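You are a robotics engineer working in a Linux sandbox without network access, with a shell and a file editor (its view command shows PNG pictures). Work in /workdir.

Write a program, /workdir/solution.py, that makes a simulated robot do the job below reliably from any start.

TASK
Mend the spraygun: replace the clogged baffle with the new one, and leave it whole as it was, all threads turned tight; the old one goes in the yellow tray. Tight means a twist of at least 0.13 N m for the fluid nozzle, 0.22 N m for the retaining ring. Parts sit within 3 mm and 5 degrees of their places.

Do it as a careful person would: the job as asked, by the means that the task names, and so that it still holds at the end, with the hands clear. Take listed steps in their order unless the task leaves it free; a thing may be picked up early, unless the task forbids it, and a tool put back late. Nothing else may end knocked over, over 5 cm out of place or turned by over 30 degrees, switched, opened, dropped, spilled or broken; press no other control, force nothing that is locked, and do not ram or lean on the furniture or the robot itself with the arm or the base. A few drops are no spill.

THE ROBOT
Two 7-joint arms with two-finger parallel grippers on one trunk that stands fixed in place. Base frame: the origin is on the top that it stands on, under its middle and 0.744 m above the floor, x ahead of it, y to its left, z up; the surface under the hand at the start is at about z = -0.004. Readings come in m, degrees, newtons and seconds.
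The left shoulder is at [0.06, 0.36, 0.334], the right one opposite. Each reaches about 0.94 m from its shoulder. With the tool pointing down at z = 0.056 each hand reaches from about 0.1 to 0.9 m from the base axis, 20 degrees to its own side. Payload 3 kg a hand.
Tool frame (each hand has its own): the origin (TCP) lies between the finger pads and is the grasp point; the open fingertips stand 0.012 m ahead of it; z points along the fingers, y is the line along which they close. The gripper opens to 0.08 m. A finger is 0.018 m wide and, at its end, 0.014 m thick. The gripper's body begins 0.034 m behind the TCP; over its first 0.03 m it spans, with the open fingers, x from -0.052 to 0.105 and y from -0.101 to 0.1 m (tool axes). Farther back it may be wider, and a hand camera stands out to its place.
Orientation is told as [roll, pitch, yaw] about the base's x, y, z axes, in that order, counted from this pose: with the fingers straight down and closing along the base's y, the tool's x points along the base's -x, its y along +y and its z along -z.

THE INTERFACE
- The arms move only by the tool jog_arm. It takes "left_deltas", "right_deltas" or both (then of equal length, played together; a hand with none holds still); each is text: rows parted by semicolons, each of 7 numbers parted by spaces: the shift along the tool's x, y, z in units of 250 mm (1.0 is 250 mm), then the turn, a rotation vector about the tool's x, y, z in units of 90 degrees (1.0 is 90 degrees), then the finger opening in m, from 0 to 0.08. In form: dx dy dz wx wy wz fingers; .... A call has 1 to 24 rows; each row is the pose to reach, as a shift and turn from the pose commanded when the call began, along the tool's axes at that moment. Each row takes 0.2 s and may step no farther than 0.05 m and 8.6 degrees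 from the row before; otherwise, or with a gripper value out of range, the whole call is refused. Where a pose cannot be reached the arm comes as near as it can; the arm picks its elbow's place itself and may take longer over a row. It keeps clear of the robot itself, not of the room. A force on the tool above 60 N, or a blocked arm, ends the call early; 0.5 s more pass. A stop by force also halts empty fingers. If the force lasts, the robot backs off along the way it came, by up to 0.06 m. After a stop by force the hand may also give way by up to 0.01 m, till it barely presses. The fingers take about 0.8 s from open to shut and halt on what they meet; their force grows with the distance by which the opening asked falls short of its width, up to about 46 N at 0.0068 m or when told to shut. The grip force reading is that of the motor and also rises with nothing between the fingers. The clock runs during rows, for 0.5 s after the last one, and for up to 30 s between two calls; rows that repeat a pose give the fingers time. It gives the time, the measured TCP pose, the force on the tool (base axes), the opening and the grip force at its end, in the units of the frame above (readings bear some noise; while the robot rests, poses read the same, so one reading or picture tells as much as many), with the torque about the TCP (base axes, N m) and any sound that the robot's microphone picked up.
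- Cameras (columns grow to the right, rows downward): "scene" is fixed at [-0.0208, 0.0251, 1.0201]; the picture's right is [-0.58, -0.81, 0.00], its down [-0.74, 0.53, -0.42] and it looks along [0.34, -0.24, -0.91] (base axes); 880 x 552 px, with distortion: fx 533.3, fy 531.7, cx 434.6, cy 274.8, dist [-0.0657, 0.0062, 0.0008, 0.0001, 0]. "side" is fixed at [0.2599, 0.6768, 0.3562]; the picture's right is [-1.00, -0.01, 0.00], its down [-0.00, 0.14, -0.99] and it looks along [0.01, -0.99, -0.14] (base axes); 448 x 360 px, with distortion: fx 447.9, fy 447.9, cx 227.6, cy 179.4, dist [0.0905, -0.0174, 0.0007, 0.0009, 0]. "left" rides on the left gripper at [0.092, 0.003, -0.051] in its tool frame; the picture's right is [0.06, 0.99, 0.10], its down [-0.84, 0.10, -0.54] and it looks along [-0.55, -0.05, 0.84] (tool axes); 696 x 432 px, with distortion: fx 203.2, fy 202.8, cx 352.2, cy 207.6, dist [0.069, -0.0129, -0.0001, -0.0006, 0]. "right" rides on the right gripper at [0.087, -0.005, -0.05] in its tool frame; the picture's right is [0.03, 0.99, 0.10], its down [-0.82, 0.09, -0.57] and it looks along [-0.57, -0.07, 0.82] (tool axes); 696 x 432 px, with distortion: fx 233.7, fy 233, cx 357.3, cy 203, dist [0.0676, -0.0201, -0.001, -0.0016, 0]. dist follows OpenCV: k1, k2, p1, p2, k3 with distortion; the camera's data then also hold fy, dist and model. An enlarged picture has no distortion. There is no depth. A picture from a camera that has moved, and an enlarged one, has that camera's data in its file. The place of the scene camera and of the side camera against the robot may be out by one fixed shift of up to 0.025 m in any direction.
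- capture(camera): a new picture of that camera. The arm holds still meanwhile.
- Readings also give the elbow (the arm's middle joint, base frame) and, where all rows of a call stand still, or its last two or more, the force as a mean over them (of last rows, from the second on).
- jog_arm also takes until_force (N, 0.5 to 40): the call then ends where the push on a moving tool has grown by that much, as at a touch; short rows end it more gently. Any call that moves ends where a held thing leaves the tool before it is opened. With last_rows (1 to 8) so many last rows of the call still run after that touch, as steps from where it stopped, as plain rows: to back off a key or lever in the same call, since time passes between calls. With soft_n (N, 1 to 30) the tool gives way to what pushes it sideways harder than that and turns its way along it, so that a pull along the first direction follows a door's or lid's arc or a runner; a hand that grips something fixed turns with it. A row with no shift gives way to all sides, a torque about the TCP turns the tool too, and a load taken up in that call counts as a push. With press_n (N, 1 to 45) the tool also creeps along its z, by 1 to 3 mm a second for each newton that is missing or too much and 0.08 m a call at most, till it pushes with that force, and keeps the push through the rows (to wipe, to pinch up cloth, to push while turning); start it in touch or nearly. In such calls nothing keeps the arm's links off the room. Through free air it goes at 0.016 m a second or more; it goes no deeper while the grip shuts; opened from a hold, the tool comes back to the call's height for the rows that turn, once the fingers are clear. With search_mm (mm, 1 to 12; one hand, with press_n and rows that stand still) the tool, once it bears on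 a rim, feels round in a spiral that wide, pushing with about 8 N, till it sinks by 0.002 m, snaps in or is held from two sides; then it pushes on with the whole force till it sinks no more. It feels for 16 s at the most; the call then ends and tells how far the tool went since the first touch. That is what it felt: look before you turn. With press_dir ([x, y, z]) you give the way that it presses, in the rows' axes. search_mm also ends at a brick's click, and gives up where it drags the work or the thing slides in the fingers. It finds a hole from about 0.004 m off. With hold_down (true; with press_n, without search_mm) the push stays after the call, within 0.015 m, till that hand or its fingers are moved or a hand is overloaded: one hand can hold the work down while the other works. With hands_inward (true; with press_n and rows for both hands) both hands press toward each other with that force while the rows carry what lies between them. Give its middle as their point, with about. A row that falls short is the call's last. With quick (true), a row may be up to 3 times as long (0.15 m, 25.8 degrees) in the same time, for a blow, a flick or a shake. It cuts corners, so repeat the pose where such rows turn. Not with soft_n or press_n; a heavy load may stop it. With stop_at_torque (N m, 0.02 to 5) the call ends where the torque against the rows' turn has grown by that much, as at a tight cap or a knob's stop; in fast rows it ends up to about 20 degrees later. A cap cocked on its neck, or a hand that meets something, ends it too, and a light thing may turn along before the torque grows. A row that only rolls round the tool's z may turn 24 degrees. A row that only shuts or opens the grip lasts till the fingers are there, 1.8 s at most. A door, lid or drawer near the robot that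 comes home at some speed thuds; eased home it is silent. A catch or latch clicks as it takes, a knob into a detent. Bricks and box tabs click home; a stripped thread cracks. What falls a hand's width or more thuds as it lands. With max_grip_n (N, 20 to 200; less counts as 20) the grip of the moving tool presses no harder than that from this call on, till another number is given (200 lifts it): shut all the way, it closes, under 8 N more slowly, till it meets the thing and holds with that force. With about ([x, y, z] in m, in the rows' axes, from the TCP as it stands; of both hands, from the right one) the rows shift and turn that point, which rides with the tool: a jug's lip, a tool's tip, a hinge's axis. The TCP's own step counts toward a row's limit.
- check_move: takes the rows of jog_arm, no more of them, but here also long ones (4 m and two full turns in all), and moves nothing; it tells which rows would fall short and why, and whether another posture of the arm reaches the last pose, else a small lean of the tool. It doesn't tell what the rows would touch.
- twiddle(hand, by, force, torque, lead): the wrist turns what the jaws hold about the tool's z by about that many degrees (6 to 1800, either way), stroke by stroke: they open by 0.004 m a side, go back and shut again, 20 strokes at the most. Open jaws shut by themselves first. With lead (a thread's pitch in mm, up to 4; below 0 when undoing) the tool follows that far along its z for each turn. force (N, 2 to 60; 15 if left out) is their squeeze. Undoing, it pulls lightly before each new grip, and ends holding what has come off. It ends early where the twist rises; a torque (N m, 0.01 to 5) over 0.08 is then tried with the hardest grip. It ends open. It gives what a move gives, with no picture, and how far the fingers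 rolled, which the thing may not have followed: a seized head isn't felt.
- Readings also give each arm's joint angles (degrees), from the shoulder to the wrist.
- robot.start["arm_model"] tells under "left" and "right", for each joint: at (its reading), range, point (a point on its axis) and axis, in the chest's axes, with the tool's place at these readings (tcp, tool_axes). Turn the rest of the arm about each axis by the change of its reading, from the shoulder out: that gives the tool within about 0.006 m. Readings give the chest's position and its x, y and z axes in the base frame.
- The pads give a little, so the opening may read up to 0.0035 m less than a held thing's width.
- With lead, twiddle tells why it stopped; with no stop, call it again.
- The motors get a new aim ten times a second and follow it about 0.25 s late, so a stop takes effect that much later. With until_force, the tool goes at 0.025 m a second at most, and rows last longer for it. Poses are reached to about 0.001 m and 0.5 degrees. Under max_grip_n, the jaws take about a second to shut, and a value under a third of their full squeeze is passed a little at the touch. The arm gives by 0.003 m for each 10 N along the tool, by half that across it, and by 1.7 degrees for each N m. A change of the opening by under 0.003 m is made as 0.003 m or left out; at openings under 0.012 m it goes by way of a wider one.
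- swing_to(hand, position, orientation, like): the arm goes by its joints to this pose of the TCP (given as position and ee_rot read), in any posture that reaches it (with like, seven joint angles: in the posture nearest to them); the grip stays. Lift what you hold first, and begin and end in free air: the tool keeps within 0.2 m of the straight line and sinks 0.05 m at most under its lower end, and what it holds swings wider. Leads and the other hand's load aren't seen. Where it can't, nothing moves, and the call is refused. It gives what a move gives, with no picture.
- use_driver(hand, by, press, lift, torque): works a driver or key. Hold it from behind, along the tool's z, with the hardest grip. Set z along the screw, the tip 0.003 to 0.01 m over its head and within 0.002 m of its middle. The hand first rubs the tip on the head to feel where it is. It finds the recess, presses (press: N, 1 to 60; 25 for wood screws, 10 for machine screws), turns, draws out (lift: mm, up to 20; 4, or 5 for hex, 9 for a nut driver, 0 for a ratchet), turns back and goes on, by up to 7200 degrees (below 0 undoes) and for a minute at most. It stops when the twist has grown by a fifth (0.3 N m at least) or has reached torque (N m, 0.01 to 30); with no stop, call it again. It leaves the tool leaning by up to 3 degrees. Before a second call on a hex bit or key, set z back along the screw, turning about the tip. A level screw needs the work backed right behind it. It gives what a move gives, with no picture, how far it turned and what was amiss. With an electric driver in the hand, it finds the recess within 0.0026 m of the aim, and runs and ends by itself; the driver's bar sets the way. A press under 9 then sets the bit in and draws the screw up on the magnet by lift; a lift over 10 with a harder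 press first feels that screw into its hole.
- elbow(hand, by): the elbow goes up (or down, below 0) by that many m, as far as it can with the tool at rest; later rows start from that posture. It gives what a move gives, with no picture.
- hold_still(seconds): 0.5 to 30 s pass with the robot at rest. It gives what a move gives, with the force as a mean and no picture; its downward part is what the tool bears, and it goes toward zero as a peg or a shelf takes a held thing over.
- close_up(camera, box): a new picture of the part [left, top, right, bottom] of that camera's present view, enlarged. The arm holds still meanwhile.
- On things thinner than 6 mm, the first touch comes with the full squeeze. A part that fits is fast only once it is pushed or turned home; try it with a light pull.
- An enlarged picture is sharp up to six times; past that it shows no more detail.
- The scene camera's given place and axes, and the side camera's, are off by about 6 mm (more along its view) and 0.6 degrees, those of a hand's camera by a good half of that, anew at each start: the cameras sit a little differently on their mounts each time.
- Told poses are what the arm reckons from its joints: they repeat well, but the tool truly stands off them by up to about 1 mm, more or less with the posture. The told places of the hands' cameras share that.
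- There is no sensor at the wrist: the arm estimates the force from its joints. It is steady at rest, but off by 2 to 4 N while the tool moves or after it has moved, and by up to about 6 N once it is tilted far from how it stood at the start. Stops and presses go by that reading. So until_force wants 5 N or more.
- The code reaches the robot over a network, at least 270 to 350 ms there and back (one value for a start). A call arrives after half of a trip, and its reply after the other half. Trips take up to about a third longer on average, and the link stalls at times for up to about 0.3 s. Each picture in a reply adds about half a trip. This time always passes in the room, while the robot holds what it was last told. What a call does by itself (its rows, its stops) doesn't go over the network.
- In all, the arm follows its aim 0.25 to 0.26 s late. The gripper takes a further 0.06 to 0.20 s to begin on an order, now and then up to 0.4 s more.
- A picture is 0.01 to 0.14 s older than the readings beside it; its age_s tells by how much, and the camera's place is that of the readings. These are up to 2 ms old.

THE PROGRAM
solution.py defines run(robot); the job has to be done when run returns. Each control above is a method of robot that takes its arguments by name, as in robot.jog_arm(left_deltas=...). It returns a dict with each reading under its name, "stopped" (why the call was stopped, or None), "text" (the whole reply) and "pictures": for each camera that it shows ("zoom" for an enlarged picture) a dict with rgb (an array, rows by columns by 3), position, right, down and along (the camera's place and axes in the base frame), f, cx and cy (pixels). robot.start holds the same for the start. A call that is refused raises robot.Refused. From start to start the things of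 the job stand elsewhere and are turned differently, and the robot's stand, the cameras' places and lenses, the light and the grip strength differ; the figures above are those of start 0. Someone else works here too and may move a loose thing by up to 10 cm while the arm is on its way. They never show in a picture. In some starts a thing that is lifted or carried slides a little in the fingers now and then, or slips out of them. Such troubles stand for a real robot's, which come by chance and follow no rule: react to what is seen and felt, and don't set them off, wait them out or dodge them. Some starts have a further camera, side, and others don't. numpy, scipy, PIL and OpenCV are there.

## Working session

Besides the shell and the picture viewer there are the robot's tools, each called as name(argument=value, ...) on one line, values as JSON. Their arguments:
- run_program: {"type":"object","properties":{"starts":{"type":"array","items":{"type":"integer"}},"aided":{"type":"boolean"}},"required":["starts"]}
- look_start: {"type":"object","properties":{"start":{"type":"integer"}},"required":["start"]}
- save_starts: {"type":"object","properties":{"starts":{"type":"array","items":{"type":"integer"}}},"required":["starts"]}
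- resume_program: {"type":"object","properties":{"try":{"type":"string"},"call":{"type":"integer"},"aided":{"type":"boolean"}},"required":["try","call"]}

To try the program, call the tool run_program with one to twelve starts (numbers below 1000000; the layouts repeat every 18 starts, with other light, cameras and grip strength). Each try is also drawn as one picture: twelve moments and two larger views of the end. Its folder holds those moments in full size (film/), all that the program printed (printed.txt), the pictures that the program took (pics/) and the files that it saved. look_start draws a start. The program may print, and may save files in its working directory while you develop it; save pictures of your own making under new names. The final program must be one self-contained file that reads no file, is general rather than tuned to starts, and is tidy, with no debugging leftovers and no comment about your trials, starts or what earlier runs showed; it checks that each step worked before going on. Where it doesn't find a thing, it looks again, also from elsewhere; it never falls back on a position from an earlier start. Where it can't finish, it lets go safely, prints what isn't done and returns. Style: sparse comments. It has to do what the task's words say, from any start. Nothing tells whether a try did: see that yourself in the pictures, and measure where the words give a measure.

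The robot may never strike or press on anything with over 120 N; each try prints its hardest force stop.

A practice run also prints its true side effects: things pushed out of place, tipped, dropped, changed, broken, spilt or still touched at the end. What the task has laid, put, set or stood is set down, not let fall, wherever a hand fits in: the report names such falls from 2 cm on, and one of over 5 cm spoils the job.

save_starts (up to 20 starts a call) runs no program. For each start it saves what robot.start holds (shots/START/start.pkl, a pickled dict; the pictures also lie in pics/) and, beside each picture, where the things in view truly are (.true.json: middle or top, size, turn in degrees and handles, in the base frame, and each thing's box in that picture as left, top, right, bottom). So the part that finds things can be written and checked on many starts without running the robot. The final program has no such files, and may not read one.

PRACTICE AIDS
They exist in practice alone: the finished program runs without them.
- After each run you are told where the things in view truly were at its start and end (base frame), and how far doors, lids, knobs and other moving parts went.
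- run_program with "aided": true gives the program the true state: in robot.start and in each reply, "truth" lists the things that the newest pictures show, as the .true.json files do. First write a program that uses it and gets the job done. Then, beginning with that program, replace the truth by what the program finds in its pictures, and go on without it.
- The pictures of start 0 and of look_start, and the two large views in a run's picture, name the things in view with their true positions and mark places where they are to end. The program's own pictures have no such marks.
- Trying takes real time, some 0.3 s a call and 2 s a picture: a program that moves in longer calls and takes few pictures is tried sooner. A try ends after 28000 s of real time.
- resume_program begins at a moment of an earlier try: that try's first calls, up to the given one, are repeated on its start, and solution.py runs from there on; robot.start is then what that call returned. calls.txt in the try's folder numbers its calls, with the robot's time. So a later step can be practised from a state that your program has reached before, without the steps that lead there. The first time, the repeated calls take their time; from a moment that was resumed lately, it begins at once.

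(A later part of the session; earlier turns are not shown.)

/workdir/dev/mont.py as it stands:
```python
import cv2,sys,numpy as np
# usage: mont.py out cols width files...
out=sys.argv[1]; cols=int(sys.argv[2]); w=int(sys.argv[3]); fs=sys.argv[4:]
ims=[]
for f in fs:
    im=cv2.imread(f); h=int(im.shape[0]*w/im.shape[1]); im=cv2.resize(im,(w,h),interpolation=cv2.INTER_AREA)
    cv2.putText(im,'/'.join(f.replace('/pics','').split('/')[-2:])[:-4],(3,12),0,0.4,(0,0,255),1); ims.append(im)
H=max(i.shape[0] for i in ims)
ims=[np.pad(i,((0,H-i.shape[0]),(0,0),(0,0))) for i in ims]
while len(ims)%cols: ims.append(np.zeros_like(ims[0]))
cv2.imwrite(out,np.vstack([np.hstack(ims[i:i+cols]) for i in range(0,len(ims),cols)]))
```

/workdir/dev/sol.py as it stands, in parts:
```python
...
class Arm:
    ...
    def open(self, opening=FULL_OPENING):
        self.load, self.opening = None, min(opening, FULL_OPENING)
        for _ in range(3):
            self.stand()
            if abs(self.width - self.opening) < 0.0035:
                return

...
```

run_program(starts=[37,38,39,40,41,42,43,44,45], aided=true)

```text
start 37: the program ran to its end; ended at 64 s after 60 calls; force stops 0; side effects: none; picture: runs/020_start37/film.png
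truly, at the start (base frame, m): baffle middle [0.157, -0.158, 0.006], turned 72.0 degrees; air cap middle [0.116, 0.044, 0.18], turned -51.0 degrees; retaining ring middle [0.116, 0.044, 0.156], turned -51.0 degrees; yellow tray top [0.305, -0.237, 0.004], turned -52.0 degrees; leaflet middle [0.497, 0.028, 0.134], turned -65.0 degrees
truly, at the end (base frame, m): baffle middle [0.157, -0.158, 0.006], turned 72.0 degrees; air cap middle [0.116, 0.044, 0.18], turned -51.0 degrees; fluid nozzle middle [0.116, 0.044, 0.169], turned -51.0 degrees; retaining ring middle [0.116, 0.044, 0.156], turned -51.0 degrees; yellow tray top [0.305, -0.237, 0.004], turned -52.0 degrees
left -125 [-150, -120, -90, -60, -30, 0, 30, 60, 90, 120, 150]
[ 44.  -40.7  40.1 164.7  31.5  53.2  21.4] [ 80. -33.   0. 166.   0.  47.  45.]
right 127 [-150, -120, -90, -60, -30, 0, 30, 60, 90, 120, 150]
[  53.6  -17.8   29.3  151.6   12.1   44.5 -144.2] [  82.  -16.   -0.  152.    0.   44. -135.]

start 38: the program ran to its end; ended at 58 s after 60 calls; force stops 0; side effects: none; picture: runs/020_start38/film.png
truly, at the start (base frame, m): baffle middle [0.309, -0.017, -0.001], turned -147.0 degrees; air cap middle [0.266, -0.05, 0.157], turned -86.0 degrees; retaining ring middle [0.266, -0.05, 0.136], turned -86.0 degrees; cleaner tin middle [0.59, 0.316, 0.06], turned -50.0 degrees; leaflet middle [0.578, -0.272, 0.134], turned -75.0 degrees
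truly, at the end (base frame, m): baffle middle [0.309, -0.017, -0.001], turned -147.0 degrees; air cap middle [0.266, -0.05, 0.157], turned -86.0 degrees; fluid nozzle middle [0.266, -0.05, 0.148], turned 168.0 degrees; retaining ring middle [0.266, -0.05, 0.136], turned -86.0 degrees; yellow tray top [0.132, -0.123, -0.002], turned -18.0 degrees; leaflet middle [0.578, -0.272, 0.134], turned -75.0 degrees; cleaner tin middle [0.59, 0.316, 0.06], turned -50.0 degrees
left -108 [-150, -120, -90, -60, -30, 0, 30, 60, 90, 120, 150]
[ 53.4  -4.8   9.9 143.7   1.4  40.9  43.9] [ 63.  -5.   0. 144.  -0.  41.  45.]
right 101 [-150, -120, -90, -60, -30, 0, 30, 60, 90, 120, 150]
[  32.9  -21.1   25.3  158.8   13.4   41.1 -144.8] [  56.  -19.   -0.  159.    0.   40. -135.]

start 39: the program ran to its end; ended at 61 s after 60 calls; force stops 0; side effects: none; picture: runs/020_start39/film.png
truly, at the start (base frame, m): baffle middle [0.077, -0.154, 0.003], turned 100.0 degrees; air cap middle [0.258, 0.016, 0.162], turned -92.0 degrees; retaining ring middle [0.258, 0.016, 0.141], turned -92.0 degrees; yellow tray top [0.257, -0.326, 0.002], turned -84.0 degrees; leaflet middle [0.534, -0.023, 0.121], turned -106.0 degrees
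truly, at the end (base frame, m): baffle middle [0.077, -0.154, 0.003], turned 100.0 degrees; air cap middle [0.258, 0.016, 0.162], turned -92.0 degrees; fluid nozzle middle [0.258, 0.016, 0.152], turned -92.0 degrees; retaining ring middle [0.258, 0.016, 0.141], turned -92.0 degrees; yellow tray top [0.257, -0.326, 0.002], turned -84.0 degrees; cleaner tin middle [0.617, 0.403, 0.057], turned -99.0 degrees
left -105 [-150, -120, -90, -60, -30, 0, 30, 60, 90, 120, 150]
[ 48.3 -15.8  12.3 154.5   4.7  40.9  41.5] [ 60. -16.   0. 155.   0.  41.  45.]
right 107 [-150, -120, -90, -60, -30, 0, 30, 60, 90, 120, 150]
[  32.7  -12.3   30.2  149.4    9.2   41.5 -141.9] [  62.  -11.    0.  150.    0.   41. -135.]

start 40: the program ran to its end; ended at 58 s after 60 calls; force stops 0; side effects: none; picture: runs/020_start40/film.png
truly, at the start (base frame, m): baffle middle [0.345, -0.158, -0.004], turned 55.0 degrees; air cap middle [0.192, -0.081, 0.163], turned -50.0 degrees; retaining ring middle [0.192, -0.081, 0.141], turned -50.0 degrees; yellow tray top [0.463, -0.295, -0.006], turned -40.0 degrees; leaflet middle [0.486, 0.066, 0.129], turned -44.0 degrees; yellow tray middle [0.463, -0.295, 0.002], turned -40.0 degrees
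truly, at the end (base frame, m): baffle middle [0.345, -0.158, -0.004], turned 55.0 degrees; air cap middle [0.192, -0.081, 0.163], turned -50.0 degrees; fluid nozzle middle [0.192, -0.081, 0.154], turned -77.0 degrees; retaining ring middle [0.192, -0.081, 0.141], turned -50.0 degrees; yellow tray top [0.463, -0.295, -0.006], turned -40.0 degrees; cleaner tin middle [0.219, 0.492, 0.057], turned -43.0 degrees
left -118 [-150, -120, -90, -60, -30, 0, 30, 60, 90, 120, 150]
[ 78.7  -5.   -5.4 143.1  -0.7  41.9  45.8] [ 73.  -5.  -0. 143.  -0.  42.  45.]
right 110 [-150, -120, -90, -60, -30, 0, 30, 60, 90, 120, 150]
[  46.8  -35.3   21.4  168.9   17.1   45.6 -147.5] [  65.  -34.   -0.  170.   -0.   44. -135.]

start 41: the program ran to its end; ended at 59 s after 60 calls; force stops 0; side effects: none; picture: runs/020_start41/film.png
truly, at the start (base frame, m): baffle middle [0.257, -0.075, 0.0], turned 80.0 degrees; air cap middle [0.297, -0.081, 0.158], turned -87.0 degrees; retaining ring middle [0.297, -0.081, 0.137], turned -87.0 degrees; yellow tray top [0.276, -0.318, -0.001], turned -124.0 degrees; leaflet middle [0.503, -0.167, 0.137], turned -84.0 degrees
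truly, at the end (base frame, m): baffle middle [0.257, -0.075, 0.0], turned 80.0 degrees; air cap middle [0.297, -0.081, 0.158], turned -87.0 degrees; fluid nozzle middle [0.297, -0.081, 0.15], turned 139.0 degrees; retaining ring middle [0.297, -0.081, 0.137], turned -87.0 degrees; yellow tray top [0.276, -0.318, -0.001], turned -124.0 degrees; leaflet middle [0.503, -0.167, 0.137], turned -84.0 degrees; cleaner tin middle [0.599, 0.3, 0.061], turned -30.0 degrees
left -107 [-150, -120, -90, -60, -30, 0, 30, 60, 90, 120, 150]
[ 7.230e+01  1.700e+00 -1.050e+01  1.356e+02  1.000e-01  4.270e+01
  4.530e+01] [ 62.   2.   0. 136.   0.  43.  45.]
right 95 [-150, -120, -90, -60, -30, 0, 30, 60, 90, 120, 150]
[  41.6  -21.     8.7  160.2    4.8   40.5 -139. ] [  50.  -21.    0.  160.    0.   41. -135.]

start 42: the program ran to its end; ended at 61 s after 60 calls; force stops 0; side effects: none; picture: runs/020_start42/film.png
truly, at the start (base frame, m): baffle middle [0.217, -0.031, -0.003], turned 50.0 degrees; air cap middle [0.161, -0.031, 0.17], turned 130.0 degrees; retaining ring middle [0.161, -0.031, 0.147], turned 130.0 degrees; yellow tray top [0.156, 0.22, -0.004], turned -50.0 degrees
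truly, at the end (base frame, m): baffle middle [0.217, -0.031, -0.003], turned 50.0 degrees; air cap middle [0.161, -0.031, 0.17], turned 130.0 degrees; fluid nozzle middle [0.161, -0.031, 0.161], turned -117.0 degrees; retaining ring middle [0.161, -0.031, 0.147], turned 130.0 degrees; yellow tray top [0.156, 0.22, -0.004], turned -50.0 degrees
left -121 [-150, -120, -90, -60, -30, 0, 30, 60, 90, 120, 150]
[ 43.1 -18.   33.5 152.6  14.2  43.6  34.7] [ 76. -15.   0. 153.  -0.  42.  45.]
right 118 [-150, -120, -90, -60, -30, 0, 30, 60, 90, 120, 150]
[  46.7  -29.9   29.   162.6   19.9   45.7 -150. ] [  73.  -27.   -0.  163.    0.   44. -135.]

start 43: the program ran to its end; ended at 59 s after 60 calls; force stops 0; side effects: none; picture: runs/020_start43/film.png
truly, at the start (base frame, m): baffle middle [0.164, -0.258, 0.002], turned -6.0 degrees; air cap middle [0.249, -0.012, 0.176], turned -86.0 degrees; retaining ring middle [0.249, -0.012, 0.153], turned -86.0 degrees; yellow tray top [0.054, -0.161, 0.0], turned -164.0 degrees; leaflet middle [0.536, -0.016, 0.13], turned -76.0 degrees
truly, at the end (base frame, m): baffle middle [0.164, -0.258, 0.002], turned -6.0 degrees; air cap middle [0.249, -0.012, 0.176], turned -86.0 degrees; fluid nozzle middle [0.249, -0.012, 0.167], turned -51.0 degrees; retaining ring middle [0.249, -0.012, 0.153], turned -86.0 degrees; yellow tray top [0.054, -0.161, 0.0], turned -164.0 degrees; cleaner tin middle [0.534, 0.424, 0.061], turned -110.0 degrees
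left -108 [-150, -120, -90, -60, -30, 0, 30, 60, 90, 120, 150]
[ 60.3 -13.7   2.8 150.4   0.8  43.2  44.4] [ 63. -14.   0. 150.  -0.  43.  45.]
right 106 [-150, -120, -90, -60, -30, 0, 30, 60, 90, 120, 150]
[  32.3  -19.7   30.2  153.5   14.1   44.6 -145.8] [  61.  -17.    0.  154.   -0.   43. -135.]

start 44: the program ran to its end; ended at 61 s after 60 calls; force stops 0; side effects: none; picture: runs/020_start44/film.png
truly, at the start (base frame, m): baffle middle [0.289, -0.394, -0.002], turned -169.0 degrees; air cap middle [0.291, -0.095, 0.17], turned -90.0 degrees; retaining ring middle [0.291, -0.095, 0.147], turned -90.0 degrees; yellow tray top [0.114, -0.161, -0.004], turned 5.0 degrees; leaflet middle [0.477, -0.216, 0.123], turned -84.0 degrees
truly, at the end (base frame, m): baffle middle [0.289, -0.394, -0.002], turned -169.0 degrees; air cap middle [0.291, -0.095, 0.17], turned -90.0 degrees; fluid nozzle middle [0.291, -0.095, 0.16], turned 31.0 degrees; retaining ring middle [0.291, -0.095, 0.147], turned -90.0 degrees; yellow tray top [0.114, -0.161, -0.004], turned 5.0 degrees; leaflet middle [0.477, -0.216, 0.123], turned -84.0 degrees
left -108 [-150, -120, -90, -60, -30, 0, 30, 60, 90, 120, 150]
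[ 72.    1.9  -8.9 133.6   0.3  44.2  44.8] [ 63.   2.   0. 133.   0.  45.  45.]
right 94 [-150, -120, -90, -60, -30, 0, 30, 60, 90, 120, 150]
[  36.9  -25.6   13.2  161.6    8.2   43.9 -141.2] [  49.  -25.   -0.  162.    0.   43. -135.]

start 45: the program ran to its end; ended at 60 s after 60 calls; force stops 0; side effects: none; picture: runs/020_start45/film.png
truly, at the start (base frame, m): baffle middle [0.133, -0.043, -0.005], turned -151.0 degrees; air cap middle [0.2, 0.091, 0.155], turned -91.0 degrees; retaining ring middle [0.2, 0.091, 0.134], turned -91.0 degrees; yellow tray top [0.076, -0.167, -0.006], turned 23.0 degrees; leaflet middle [0.393, -0.174, 0.117], turned -84.0 degrees; cleaner tin middle [0.542, 0.516, 0.055], turned -99.0 degrees
truly, at the end (base frame, m): baffle middle [0.133, -0.043, -0.005], turned -151.0 degrees; air cap middle [0.2, 0.091, 0.155], turned -91.0 degrees; fluid nozzle middle [0.2, 0.091, 0.146], turned -91.0 degrees; retaining ring middle [0.2, 0.091, 0.134], turned -91.0 degrees; yellow tray top [0.076, -0.167, -0.006], turned 23.0 degrees; cleaner tin middle [0.542, 0.516, 0.055], turned -99.0 degrees; leaflet middle [0.393, -0.174, 0.117], turned -84.0 degrees
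left -108 [-150, -120, -90, -60, -30, 0, 30, 60, 90, 120, 150]
[ 33.2 -39.1  35.5 169.4  29.6  47.8  24.2] [ 63. -34.  -0. 171.  -0.  43.  45.]
right 118 [-150, -120, -90, -60, -30, 0, 30, 60, 90, 120, 150]
[  20.4   -3.7   52.4  141.1    4.4   41.3 -138.2] [  73.   -2.   -0.  141.   -0.   41. -135.]
```

run_program(starts=[46,47,48,49,50,51,52,53], aided=true)

```text
start 46: the program ran to its end; ended at 42 s after 49 calls; force stops 0; side effects: none; picture: runs/021_start46/film.png
truly, at the start (base frame, m): baffle middle [0.179, -0.077, -0.002], turned -51.0 degrees; air cap middle [0.078, -0.092, 0.16], turned 85.0 degrees; retaining ring middle [0.078, -0.092, 0.138], turned 85.0 degrees; yellow tray top [0.184, 0.132, -0.004], turned -58.0 degrees
truly, at the end (base frame, m): baffle middle [0.179, -0.077, -0.002], turned -51.0 degrees; air cap middle [0.078, -0.092, 0.16], turned 85.0 degrees; fluid nozzle middle [0.078, -0.092, 0.15], turned 85.0 degrees; retaining ring middle [0.078, -0.092, 0.138], turned 85.0 degrees; yellow tray top [0.184, 0.132, -0.004], turned -58.0 degrees
left -133 []
right 131 [-150, -120, -90, -60, -30, 0, 30, 60, 90, 120, 150]
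[  52.9  -53.    42.1  173.5   39.4   57.8 -163.4] None

start 47: the program ran to its end; ended at 61 s after 60 calls; force stops 0; side effects: none; picture: runs/021_start47/film.png
truly, at the start (base frame, m): baffle middle [0.406, 0.048, -0.003], turned -52.0 degrees; air cap middle [0.378, -0.164, 0.172], turned 92.0 degrees; retaining ring middle [0.378, -0.164, 0.149], turned 92.0 degrees; yellow tray top [0.481, 0.145, -0.004], turned 170.0 degrees; yellow tray middle [0.481, 0.145, 0.004], turned 170.0 degrees
truly, at the end (base frame, m): baffle middle [0.406, 0.048, -0.003], turned -52.0 degrees; air cap middle [0.378, -0.164, 0.172], turned 92.0 degrees; fluid nozzle middle [0.378, -0.164, 0.162], turned 32.0 degrees; retaining ring middle [0.378, -0.164, 0.149], turned 92.0 degrees; yellow tray top [0.481, 0.145, -0.004], turned 170.0 degrees
left -104 [-150, -120, -90, -60, -30, 0, 30, 60, 90, 120, 150]
[ 80.   19.  -22.7 111.1   9.3  51.6  38.9] [ 59.  18.  -0. 111.   0.  51.  45.]
right 77 [-150, -120, -90, -60, -30, 0, 30, 60, 90, 120, 150]
[ 3.160e+01 -2.120e+01  0.000e+00  1.584e+02  1.000e-01  4.250e+01
 -1.354e+02] [  32.  -21.   -0.  158.    0.   43. -135.]

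start 48: the program ran to its end; ended at 64 s after 60 calls; force stops 0; side effects: none; picture: runs/021_start48/film.png
truly, at the start (base frame, m): baffle middle [0.31, -0.06, 0.003], turned -169.0 degrees; air cap middle [0.136, -0.025, 0.169], turned -50.0 degrees; retaining ring middle [0.136, -0.025, 0.147], turned -50.0 degrees; yellow tray top [0.038, -0.165, 0.001], turned -99.0 degrees; leaflet middle [0.412, 0.073, 0.137], turned -53.0 degrees
truly, at the end (base frame, m): baffle middle [0.31, -0.06, 0.003], turned -169.0 degrees; air cap middle [0.136, -0.025, 0.169], turned -50.0 degrees; fluid nozzle middle [0.136, -0.025, 0.16], turned -147.0 degrees; retaining ring middle [0.136, -0.025, 0.147], turned -50.0 degrees; yellow tray top [0.038, -0.165, 0.001], turned -99.0 degrees
left -124 [-150, -120, -90, -60, -30, 0, 30, 60, 90, 120, 150]
[ 61.3 -17.9  18.3 154.8   8.   42.6  39.2] [ 79. -17.  -0. 155.  -0.  42.  45.]
right 122 [-150, -120, -90, -60, -30, 0, 30, 60, 90, 120, 150]
[  43.1  -32.1   37.7  162.2   26.3   47.2 -154.7] [  77.  -27.   -0.  163.    0.   43. -135.]

start 49: the program ran to its end; ended at 61 s after 60 calls; force stops 0; side effects: none; picture: runs/021_start49/film.png
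truly, at the start (base frame, m): baffle middle [0.157, -0.221, 0.004], turned -143.0 degrees; air cap middle [0.117, -0.02, 0.179], turned -50.0 degrees; retaining ring middle [0.117, -0.02, 0.156], turned -50.0 degrees; yellow tray top [0.347, -0.317, 0.002], turned -42.0 degrees; leaflet middle [0.382, 0.1, 0.137], turned -44.0 degrees
truly, at the end (base frame, m): baffle middle [0.157, -0.221, 0.004], turned -143.0 degrees; air cap middle [0.117, -0.02, 0.179], turned -50.0 degrees; fluid nozzle middle [0.117, -0.02, 0.169], turned -50.0 degrees; retaining ring middle [0.117, -0.02, 0.156], turned -50.0 degrees; yellow tray top [0.347, -0.317, 0.002], turned -42.0 degrees
left -126 [-150, -120, -90, -60, -30, 0, 30, 60, 90, 120, 150]
[ 52.8 -22.6  30.  155.4  15.8  45.6  33.3] [ 81. -20.   0. 156.   0.  44.  45.]
right 125 [-150, -120, -90, -60, -30, 0, 30, 60, 90, 120, 150]
[  52.8  -31.3   30.1  161.6   20.7   48.  -150.7] [  80.  -28.   -0.  162.   -0.   45. -135.]

start 50: the program ran to its end; ended at 59 s after 60 calls; force stops 0; side effects: none; picture: runs/021_start50/film.png
truly, at the start (base frame, m): baffle middle [0.148, -0.007, -0.001], turned 147.0 degrees; air cap middle [0.256, 0.022, 0.177], turned -89.0 degrees; retaining ring middle [0.256, 0.022, 0.154], turned -89.0 degrees; yellow tray top [0.241, -0.318, -0.003], turned -81.0 degrees; leaflet middle [0.529, -0.019, 0.126], turned -103.0 degrees
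truly, at the end (base frame, m): baffle middle [0.148, -0.007, -0.001], turned 147.0 degrees; air cap middle [0.256, 0.022, 0.177], turned -89.0 degrees; fluid nozzle middle [0.256, 0.022, 0.167], turned -89.0 degrees; retaining ring middle [0.256, 0.022, 0.154], turned -89.0 degrees; yellow tray top [0.241, -0.318, -0.003], turned -81.0 degrees; cleaner tin middle [0.576, 0.4, 0.053], turned -64.0 degrees
left -105 [-150, -120, -90, -60, -30, 0, 30, 60, 90, 120, 150]
[ 32.7 -20.9  28.4 154.7  14.   44.5  34.6] [ 60. -19.  -0. 155.  -0.  44.  45.]
right 108 [-150, -120, -90, -60, -30, 0, 30, 60, 90, 120, 150]
[  40.8  -12.7   22.3  148.2    7.1   43.5 -140.7] [  63.  -12.    0.  148.    0.   44. -135.]

start 51: the program ran to its end; ended at 57 s after 60 calls; force stops 0; side effects: none; picture: runs/021_start51/film.png
truly, at the start (base frame, m): baffle middle [0.024, -0.121, 0.001], turned -161.0 degrees; air cap middle [0.167, 0.014, 0.174], turned -85.0 degrees; retaining ring middle [0.167, 0.014, 0.151], turned -85.0 degrees; yellow tray top [0.221, -0.288, -0.001], turned -59.0 degrees; leaflet middle [0.448, -0.145, 0.118], turned -76.0 degrees; yellow tray middle [0.221, -0.288, 0.007], turned -59.0 degrees
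truly, at the end (base frame, m): baffle middle [0.024, -0.121, 0.001], turned -161.0 degrees; air cap middle [0.167, 0.014, 0.174], turned -85.0 degrees; fluid nozzle middle [0.167, 0.014, 0.164], turned 137.0 degrees; retaining ring middle [0.167, 0.014, 0.151], turned -85.0 degrees; yellow tray top [0.221, -0.288, -0.001], turned -59.0 degrees; cleaner tin middle [0.533, 0.412, 0.054], turned -126.0 degrees
left -118 [-150, -120, -90, -60, -30, 0, 30, 60, 90, 120, 150]
[ 45.8 -26.3  29.1 159.3  17.4  45.4  32.1] [ 73. -24.   0. 160.   0.  44.  45.]
right 119 [-150, -120, -90, -60, -30, 0, 30, 60, 90, 120, 150]
[  46.6  -20.7   28.8  154.8   14.1   44.3 -145.5] [  74.  -18.    0.  155.    0.   43. -135.]

start 52: the program ran to its end; ended at 57 s after 60 calls; force stops 0; side effects: none; picture: runs/021_start52/film.png
truly, at the start (base frame, m): baffle middle [0.178, -0.064, 0.0], turned -133.0 degrees; air cap middle [0.283, -0.008, 0.166], turned -93.0 degrees; retaining ring middle [0.283, -0.008, 0.144], turned -93.0 degrees; yellow tray top [0.22, -0.302, -0.001], turned -125.0 degrees; leaflet middle [0.505, -0.289, 0.117], turned -90.0 degrees
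truly, at the end (base frame, m): baffle middle [0.178, -0.064, 0.0], turned -133.0 degrees; air cap middle [0.283, -0.008, 0.166], turned -93.0 degrees; fluid nozzle middle [0.283, -0.008, 0.157], turned -171.0 degrees; retaining ring middle [0.283, -0.008, 0.144], turned -93.0 degrees; yellow tray top [0.22, -0.302, -0.001], turned -125.0 degrees; leaflet middle [0.505, -0.289, 0.117], turned -90.0 degrees
left -104 [-150, -120, -90, -60, -30, 0, 30, 60, 90, 120, 150]
[ 51.7 -10.3   7.2 148.5   1.7  41.7  43.8] [ 59. -10.  -0. 149.   0.  42.  45.]
right 103 [-150, -120, -90, -60, -30, 0, 30, 60, 90, 120, 150]
[  24.2  -14.9   34.3  150.6   12.4   42.3 -144.3] [  58.  -13.   -0.  151.   -0.   42. -135.]

start 53: the program ran to its end; ended at 61 s after 60 calls; force stops 0; side effects: none; picture: runs/021_start53/film.png
truly, at the start (base frame, m): baffle middle [0.174, -0.092, -0.001], turned 37.0 degrees; air cap middle [0.245, -0.012, 0.161], turned -87.0 degrees; retaining ring middle [0.245, -0.012, 0.14], turned -87.0 degrees; yellow tray top [0.305, -0.28, -0.003], turned -103.0 degrees; leaflet middle [0.544, -0.104, 0.118], turned -99.0 degrees
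truly, at the end (base frame, m): baffle middle [0.174, -0.092, -0.001], turned 37.0 degrees; air cap middle [0.245, -0.012, 0.161], turned -87.0 degrees; fluid nozzle middle [0.245, -0.012, 0.152], turned 8.0 degrees; retaining ring middle [0.245, -0.012, 0.14], turned -87.0 degrees; yellow tray top [0.305, -0.28, -0.003], turned -103.0 degrees; cleaner tin middle [0.568, 0.435, 0.054], turned -84.0 degrees
left -109 [-150, -120, -90, -60, -30, 0, 30, 60, 90, 120, 150]
[ 51.7 -12.5  12.2 151.3   3.8  40.9  42.1] [ 64. -12.  -0. 151.   0.  41.  45.]
right 107 [-150, -120, -90, -60, -30, 0, 30, 60, 90, 120, 150]
[  40.9  -17.1   22.2  155.     9.8   41.2 -142.1] [  62.  -16.   -0.  155.   -0.   41. -135.]
```

```bash
cd /workdir && cat > dev/rd.py <<'EOF'
import pickle,glob,cv2,numpy as np,sys
sys.path.insert(0,'/workdir/dev')
def load(folder):
    out=[]
    with open(folder+'/log.pkl','rb') as f:
        while True:
            try: name,kw,r=pickle.load(f)
            except EOFError: break
            out.append((name,kw,r))
    return out
def dec(r):
    r=dict(r); r['pictures']={c:{**p,'rgb':cv2.imdecode(p['rgb'],1) if p['rgb'].ndim<3 else p['rgb']} for c,p in r.get('pictures',{}).items()}
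    return r
def folders(pat): return sorted(glob.glob('/workdir/runs/'+pat),key=lambda s:int(s.split('start')[-1]))
COL=folders('019_*')+folders('020_*')+folders('021_*')
def tagged(log):
    """(tag, kw, readings, reply) for each picture call"""
    rd={}; tag=None; tk={}; out=[]
    for name,kw,r in log:
        if name=='note': tag,tk=r,kw; continue
        if isinstance(r,dict):
            rd.update({k:v for k,v in r.items() if k.startswith(('left_','right_'))})
            if name in('capture','close_up'): out.append((tag,tk,dict(rd),kw,r))
    return out
def truth(log):
    T={}
    for name,kw,r in log:
        if isinstance(r,dict):
            for t in r.get('truth',[]) or []: T.setdefault(t['name'],t)
    return T
class FakeRobot:
    class Refused(Exception): pass
    def __init__(s,log): s.start=dec(log[0][2])
EOF
cat > /tmp/t.py <<'EOF'
import sys; sys.path.insert(0,'/workdir/dev')
from rd import *
log=load(COL[0])
for i,(tag,tk,rd,kw,r) in enumerate(tagged(log)): print(i,tag,tk,kw,list(r['pictures']))
for k,v in truth(log).items(): print(v)
EOF
python3 /tmp/t.py; ls runs/019_start36/pics | head -80 | tr '\n' ' '; du -sh runs
```

```text
0 survey {} {'camera': 'scene'} ['scene']
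1 survey {} {'camera': 'right'} ['right']
2 survey {} {'camera': 'left'} ['left']
3 survey {} {'camera': 'side'} ['side']
4 scene head {} {'camera': 'scene', 'box': [336, 229, 401, 295]} ['zoom']
5 scene baffle {} {'camera': 'scene', 'box': [498, 292, 558, 352]} ['zoom']
6 finger {'side': 'left', 'k': -1} {'camera': 'left', 'box': [152, 278, 283, 412]} ['zoom']
7 finger {'side': 'left', 'k': 1} {'camera': 'left', 'box': [409, 274, 562, 419]} ['zoom']
8 far head {'side': 'left'} {'camera': 'left', 'box': [306, 336, 364, 408]} ['zoom']
9 far baffle {'side': 'left'} {'camera': 'left', 'box': [278, 374, 312, 417]} ['zoom']
10 finger {'side': 'right', 'k': -1} {'camera': 'right', 'box': [191, 258, 301, 369]} ['zoom']
11 finger {'side': 'right', 'k': 1} {'camera': 'right', 'box': [398, 244, 508, 348]} ['zoom']
12 far head {'side': 'right'} {'camera': 'right', 'box': [341, 299, 384, 351]} ['zoom']
13 far baffle {'side': 'right'} {'camera': 'right', 'box': [411, 208, 448, 241]} ['zoom']
14 head {'side': 'left'} {'camera': 'left', 'box': [287, 190, 404, 308]} ['zoom']
15 head {'side': 'left'} {'camera': 'left', 'box': [286, 190, 402, 306]} ['zoom']
16 wide {'side': 'left'} {'camera': 'left'} ['left']
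17 head {'side': 'left'} {'camera': 'left', 'box': [286, 189, 402, 306]} ['zoom']
18 head {'side': 'right'} {'camera': 'right', 'box': [298, 177, 392, 271]} ['zoom']
19 head {'side': 'right'} {'camera': 'right', 'box': [299, 177, 393, 272]} ['zoom']
20 wide {'side': 'right'} {'camera': 'right'} ['right']
21 head {'side': 'right'} {'camera': 'right', 'box': [299, 177, 392, 271]} ['zoom']
{'name': 'baffle', 'centre': [0.107, -0.232, 0.002], 'size': [0.025, 0.025, 0.01], 'yaw': -63.0, 'tilt': 0, 'foot_top_z': [-0.004, 0.007]}
{'name': 'air cap', 'centre': [0.299, 0.026, 0.159], 'size': [0.028, 0.028, 0.031], 'yaw': -87.0, 'tilt': 0, 'foot_top_z': [0.144, 0.174]}
{'name': 'retaining ring', 'centre': [0.299, 0.026, 0.138], 'size': [0.038, 0.038, 0.024], 'yaw': -87.0, 'tilt': 0, 'foot_top_z': [0.126, 0.15]}
{'name': 'yellow tray', 'top': [0.174, -0.162, 0.0], 'size': [0.121, 0.088], 'yaw': 98.0}
{'name': 'leaflet', 'centre': [0.584, -0.147, 0.135], 'size': [0.44, 0.202, 0.278], 'yaw': -100.0, 'tilt': 0, 'foot_top_z': [-0.004, 0.274]}
{'name': 'cleaner tin', 'centre': [0.653, 0.422, 0.056], 'size': [0.11, 0.11, 0.118], 'yaw': -46.0, 'tilt': 0, 'foot_top_z': [-0.004, 0.115]}
{'name': 'fluid nozzle', 'centre': [0.299, 0.026, 0.15], 'size': [0.019, 0.019, 0.03], 'yaw': 149.0, 'tilt': 0, 'foot_top_z': [0.135, 0.165]}
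000_left.json 000_left.png 000_right.json 000_right.png 000_scene.json 000_scene.png 000_side.json 000_side.png 004_scene.json 004_scene.png 005_right.json 005_right.png 006_left.json 006_left.png 007_side.json 007_side.png 008_zoom.json 008_zoom.png 009_zoom.json 009_zoom.png 010_zoom.json 010_zoom.png 011_zoom.json 011_zoom.png 012_zoom.json 012_zoom.png 013_zoom.json 013_zoom.png 014_zoom.json 014_zoom.png 015_zoom.json 015_zoom.png 016_zoom.json 016_zoom.png 018_zoom.json 018_zoom.png 033_zoom.json 033_zoom.png 036_zoom.json 036_zoom.png 037_left.json 037_left.png 041_zoom.json 041_zoom.png 058_zoom.json 058_zoom.png 061_zoom.json 061_zoom.png 062_right.json 062_right.png 066_zoom.json 066_zoom.png 645M	runs
```

```bash
cd /workdir && df -h . | tail -1; python3 dev/mont.py pics/m.jpg 5 400 runs/019_start36/pics/0{04,05,06,07,08,09,1?,3?,4?,5?,6?}_*.png
```

```text
/dev/vda        252G  2.2G   79G   3% /
```

View /workdir/pics/m.jpg

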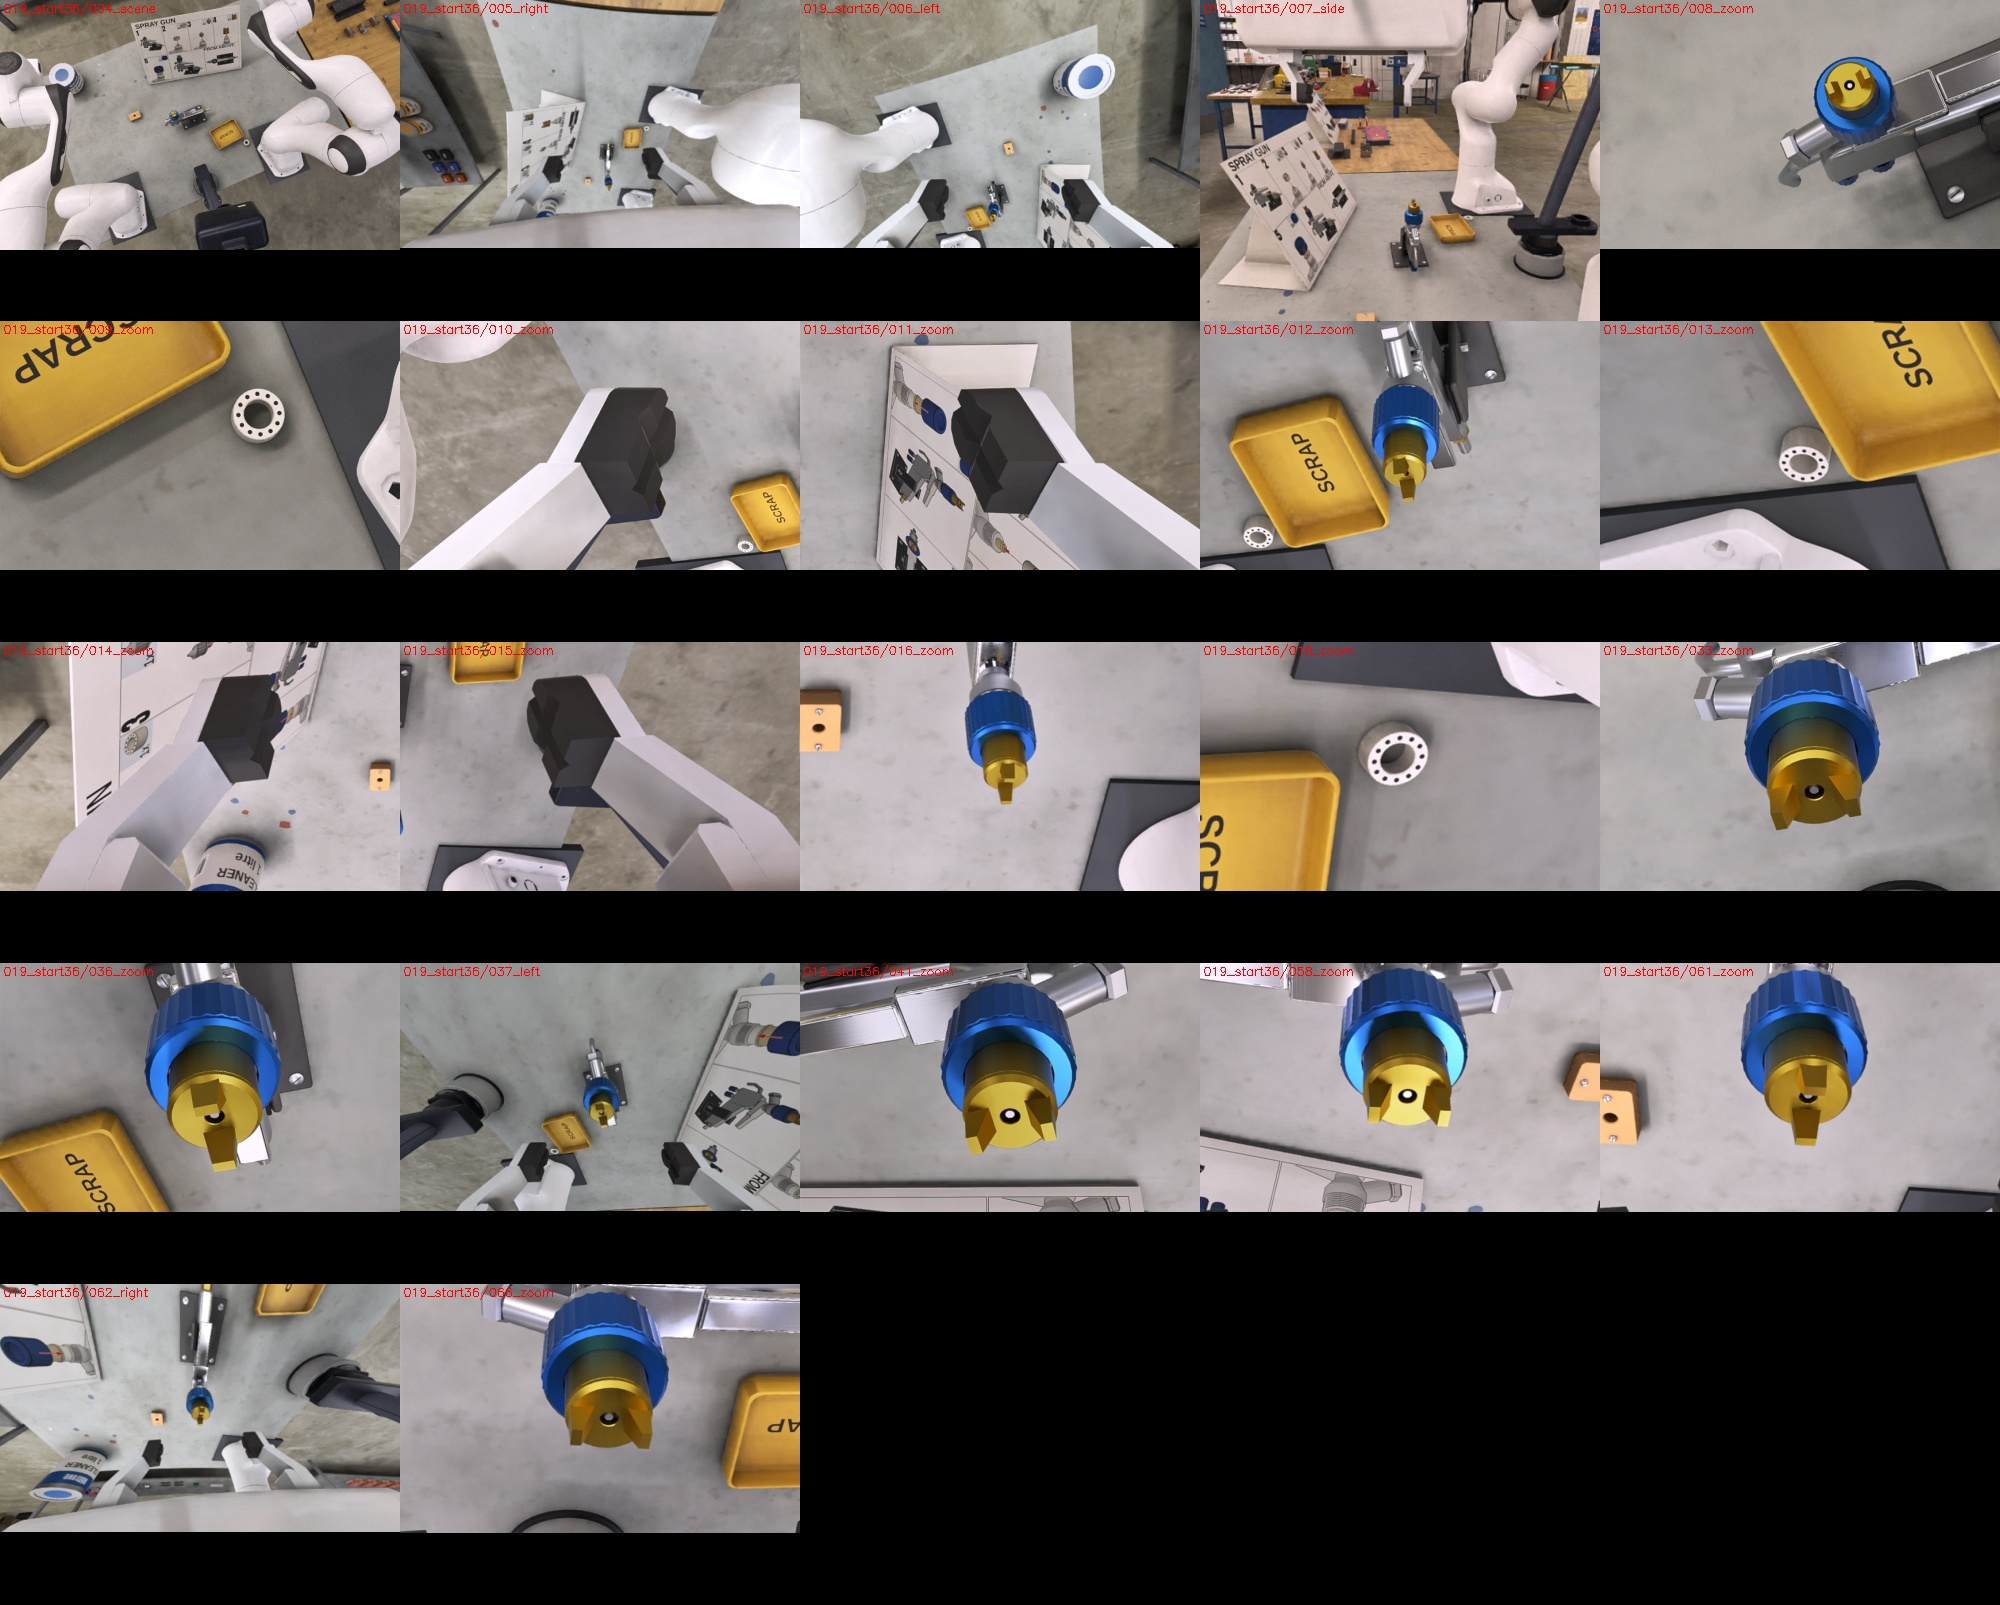

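```bash
cd /workdir && python3 - <<'EOF'
import cv2,numpy as np
fs=['runs/019_start36/pics/010_zoom.png','runs/019_start36/pics/015_zoom.png','runs/020_start40/pics/010_zoom.png','runs/020_start43/pics/015_zoom.png']
ims=[]
for f in fs:
    im=cv2.imread(f); g=((im/255.)**0.55*255).astype(np.uint8)
    m=cv2.erode((im.max(2)<70).astype(np.uint8),np.ones((25,25))); n,l,st,c=cv2.connectedComponentsWithStats(m)
    k=1+np.argmax(st[1:,4]); x,y=c[k].astype(int); x=np.clip(x,150,546); y=np.clip(y,150,282)
    ims.append(cv2.resize(g[y-150:y+150,x-150:x+150],None,fx=2,fy=2,interpolation=cv2.INTER_CUBIC))
cv2.imwrite('pics/m.jpg',np.vstack([np.hstack(ims[:2]),np.hstack(ims[2:])]))
EOF
```

```text
(no output)
```

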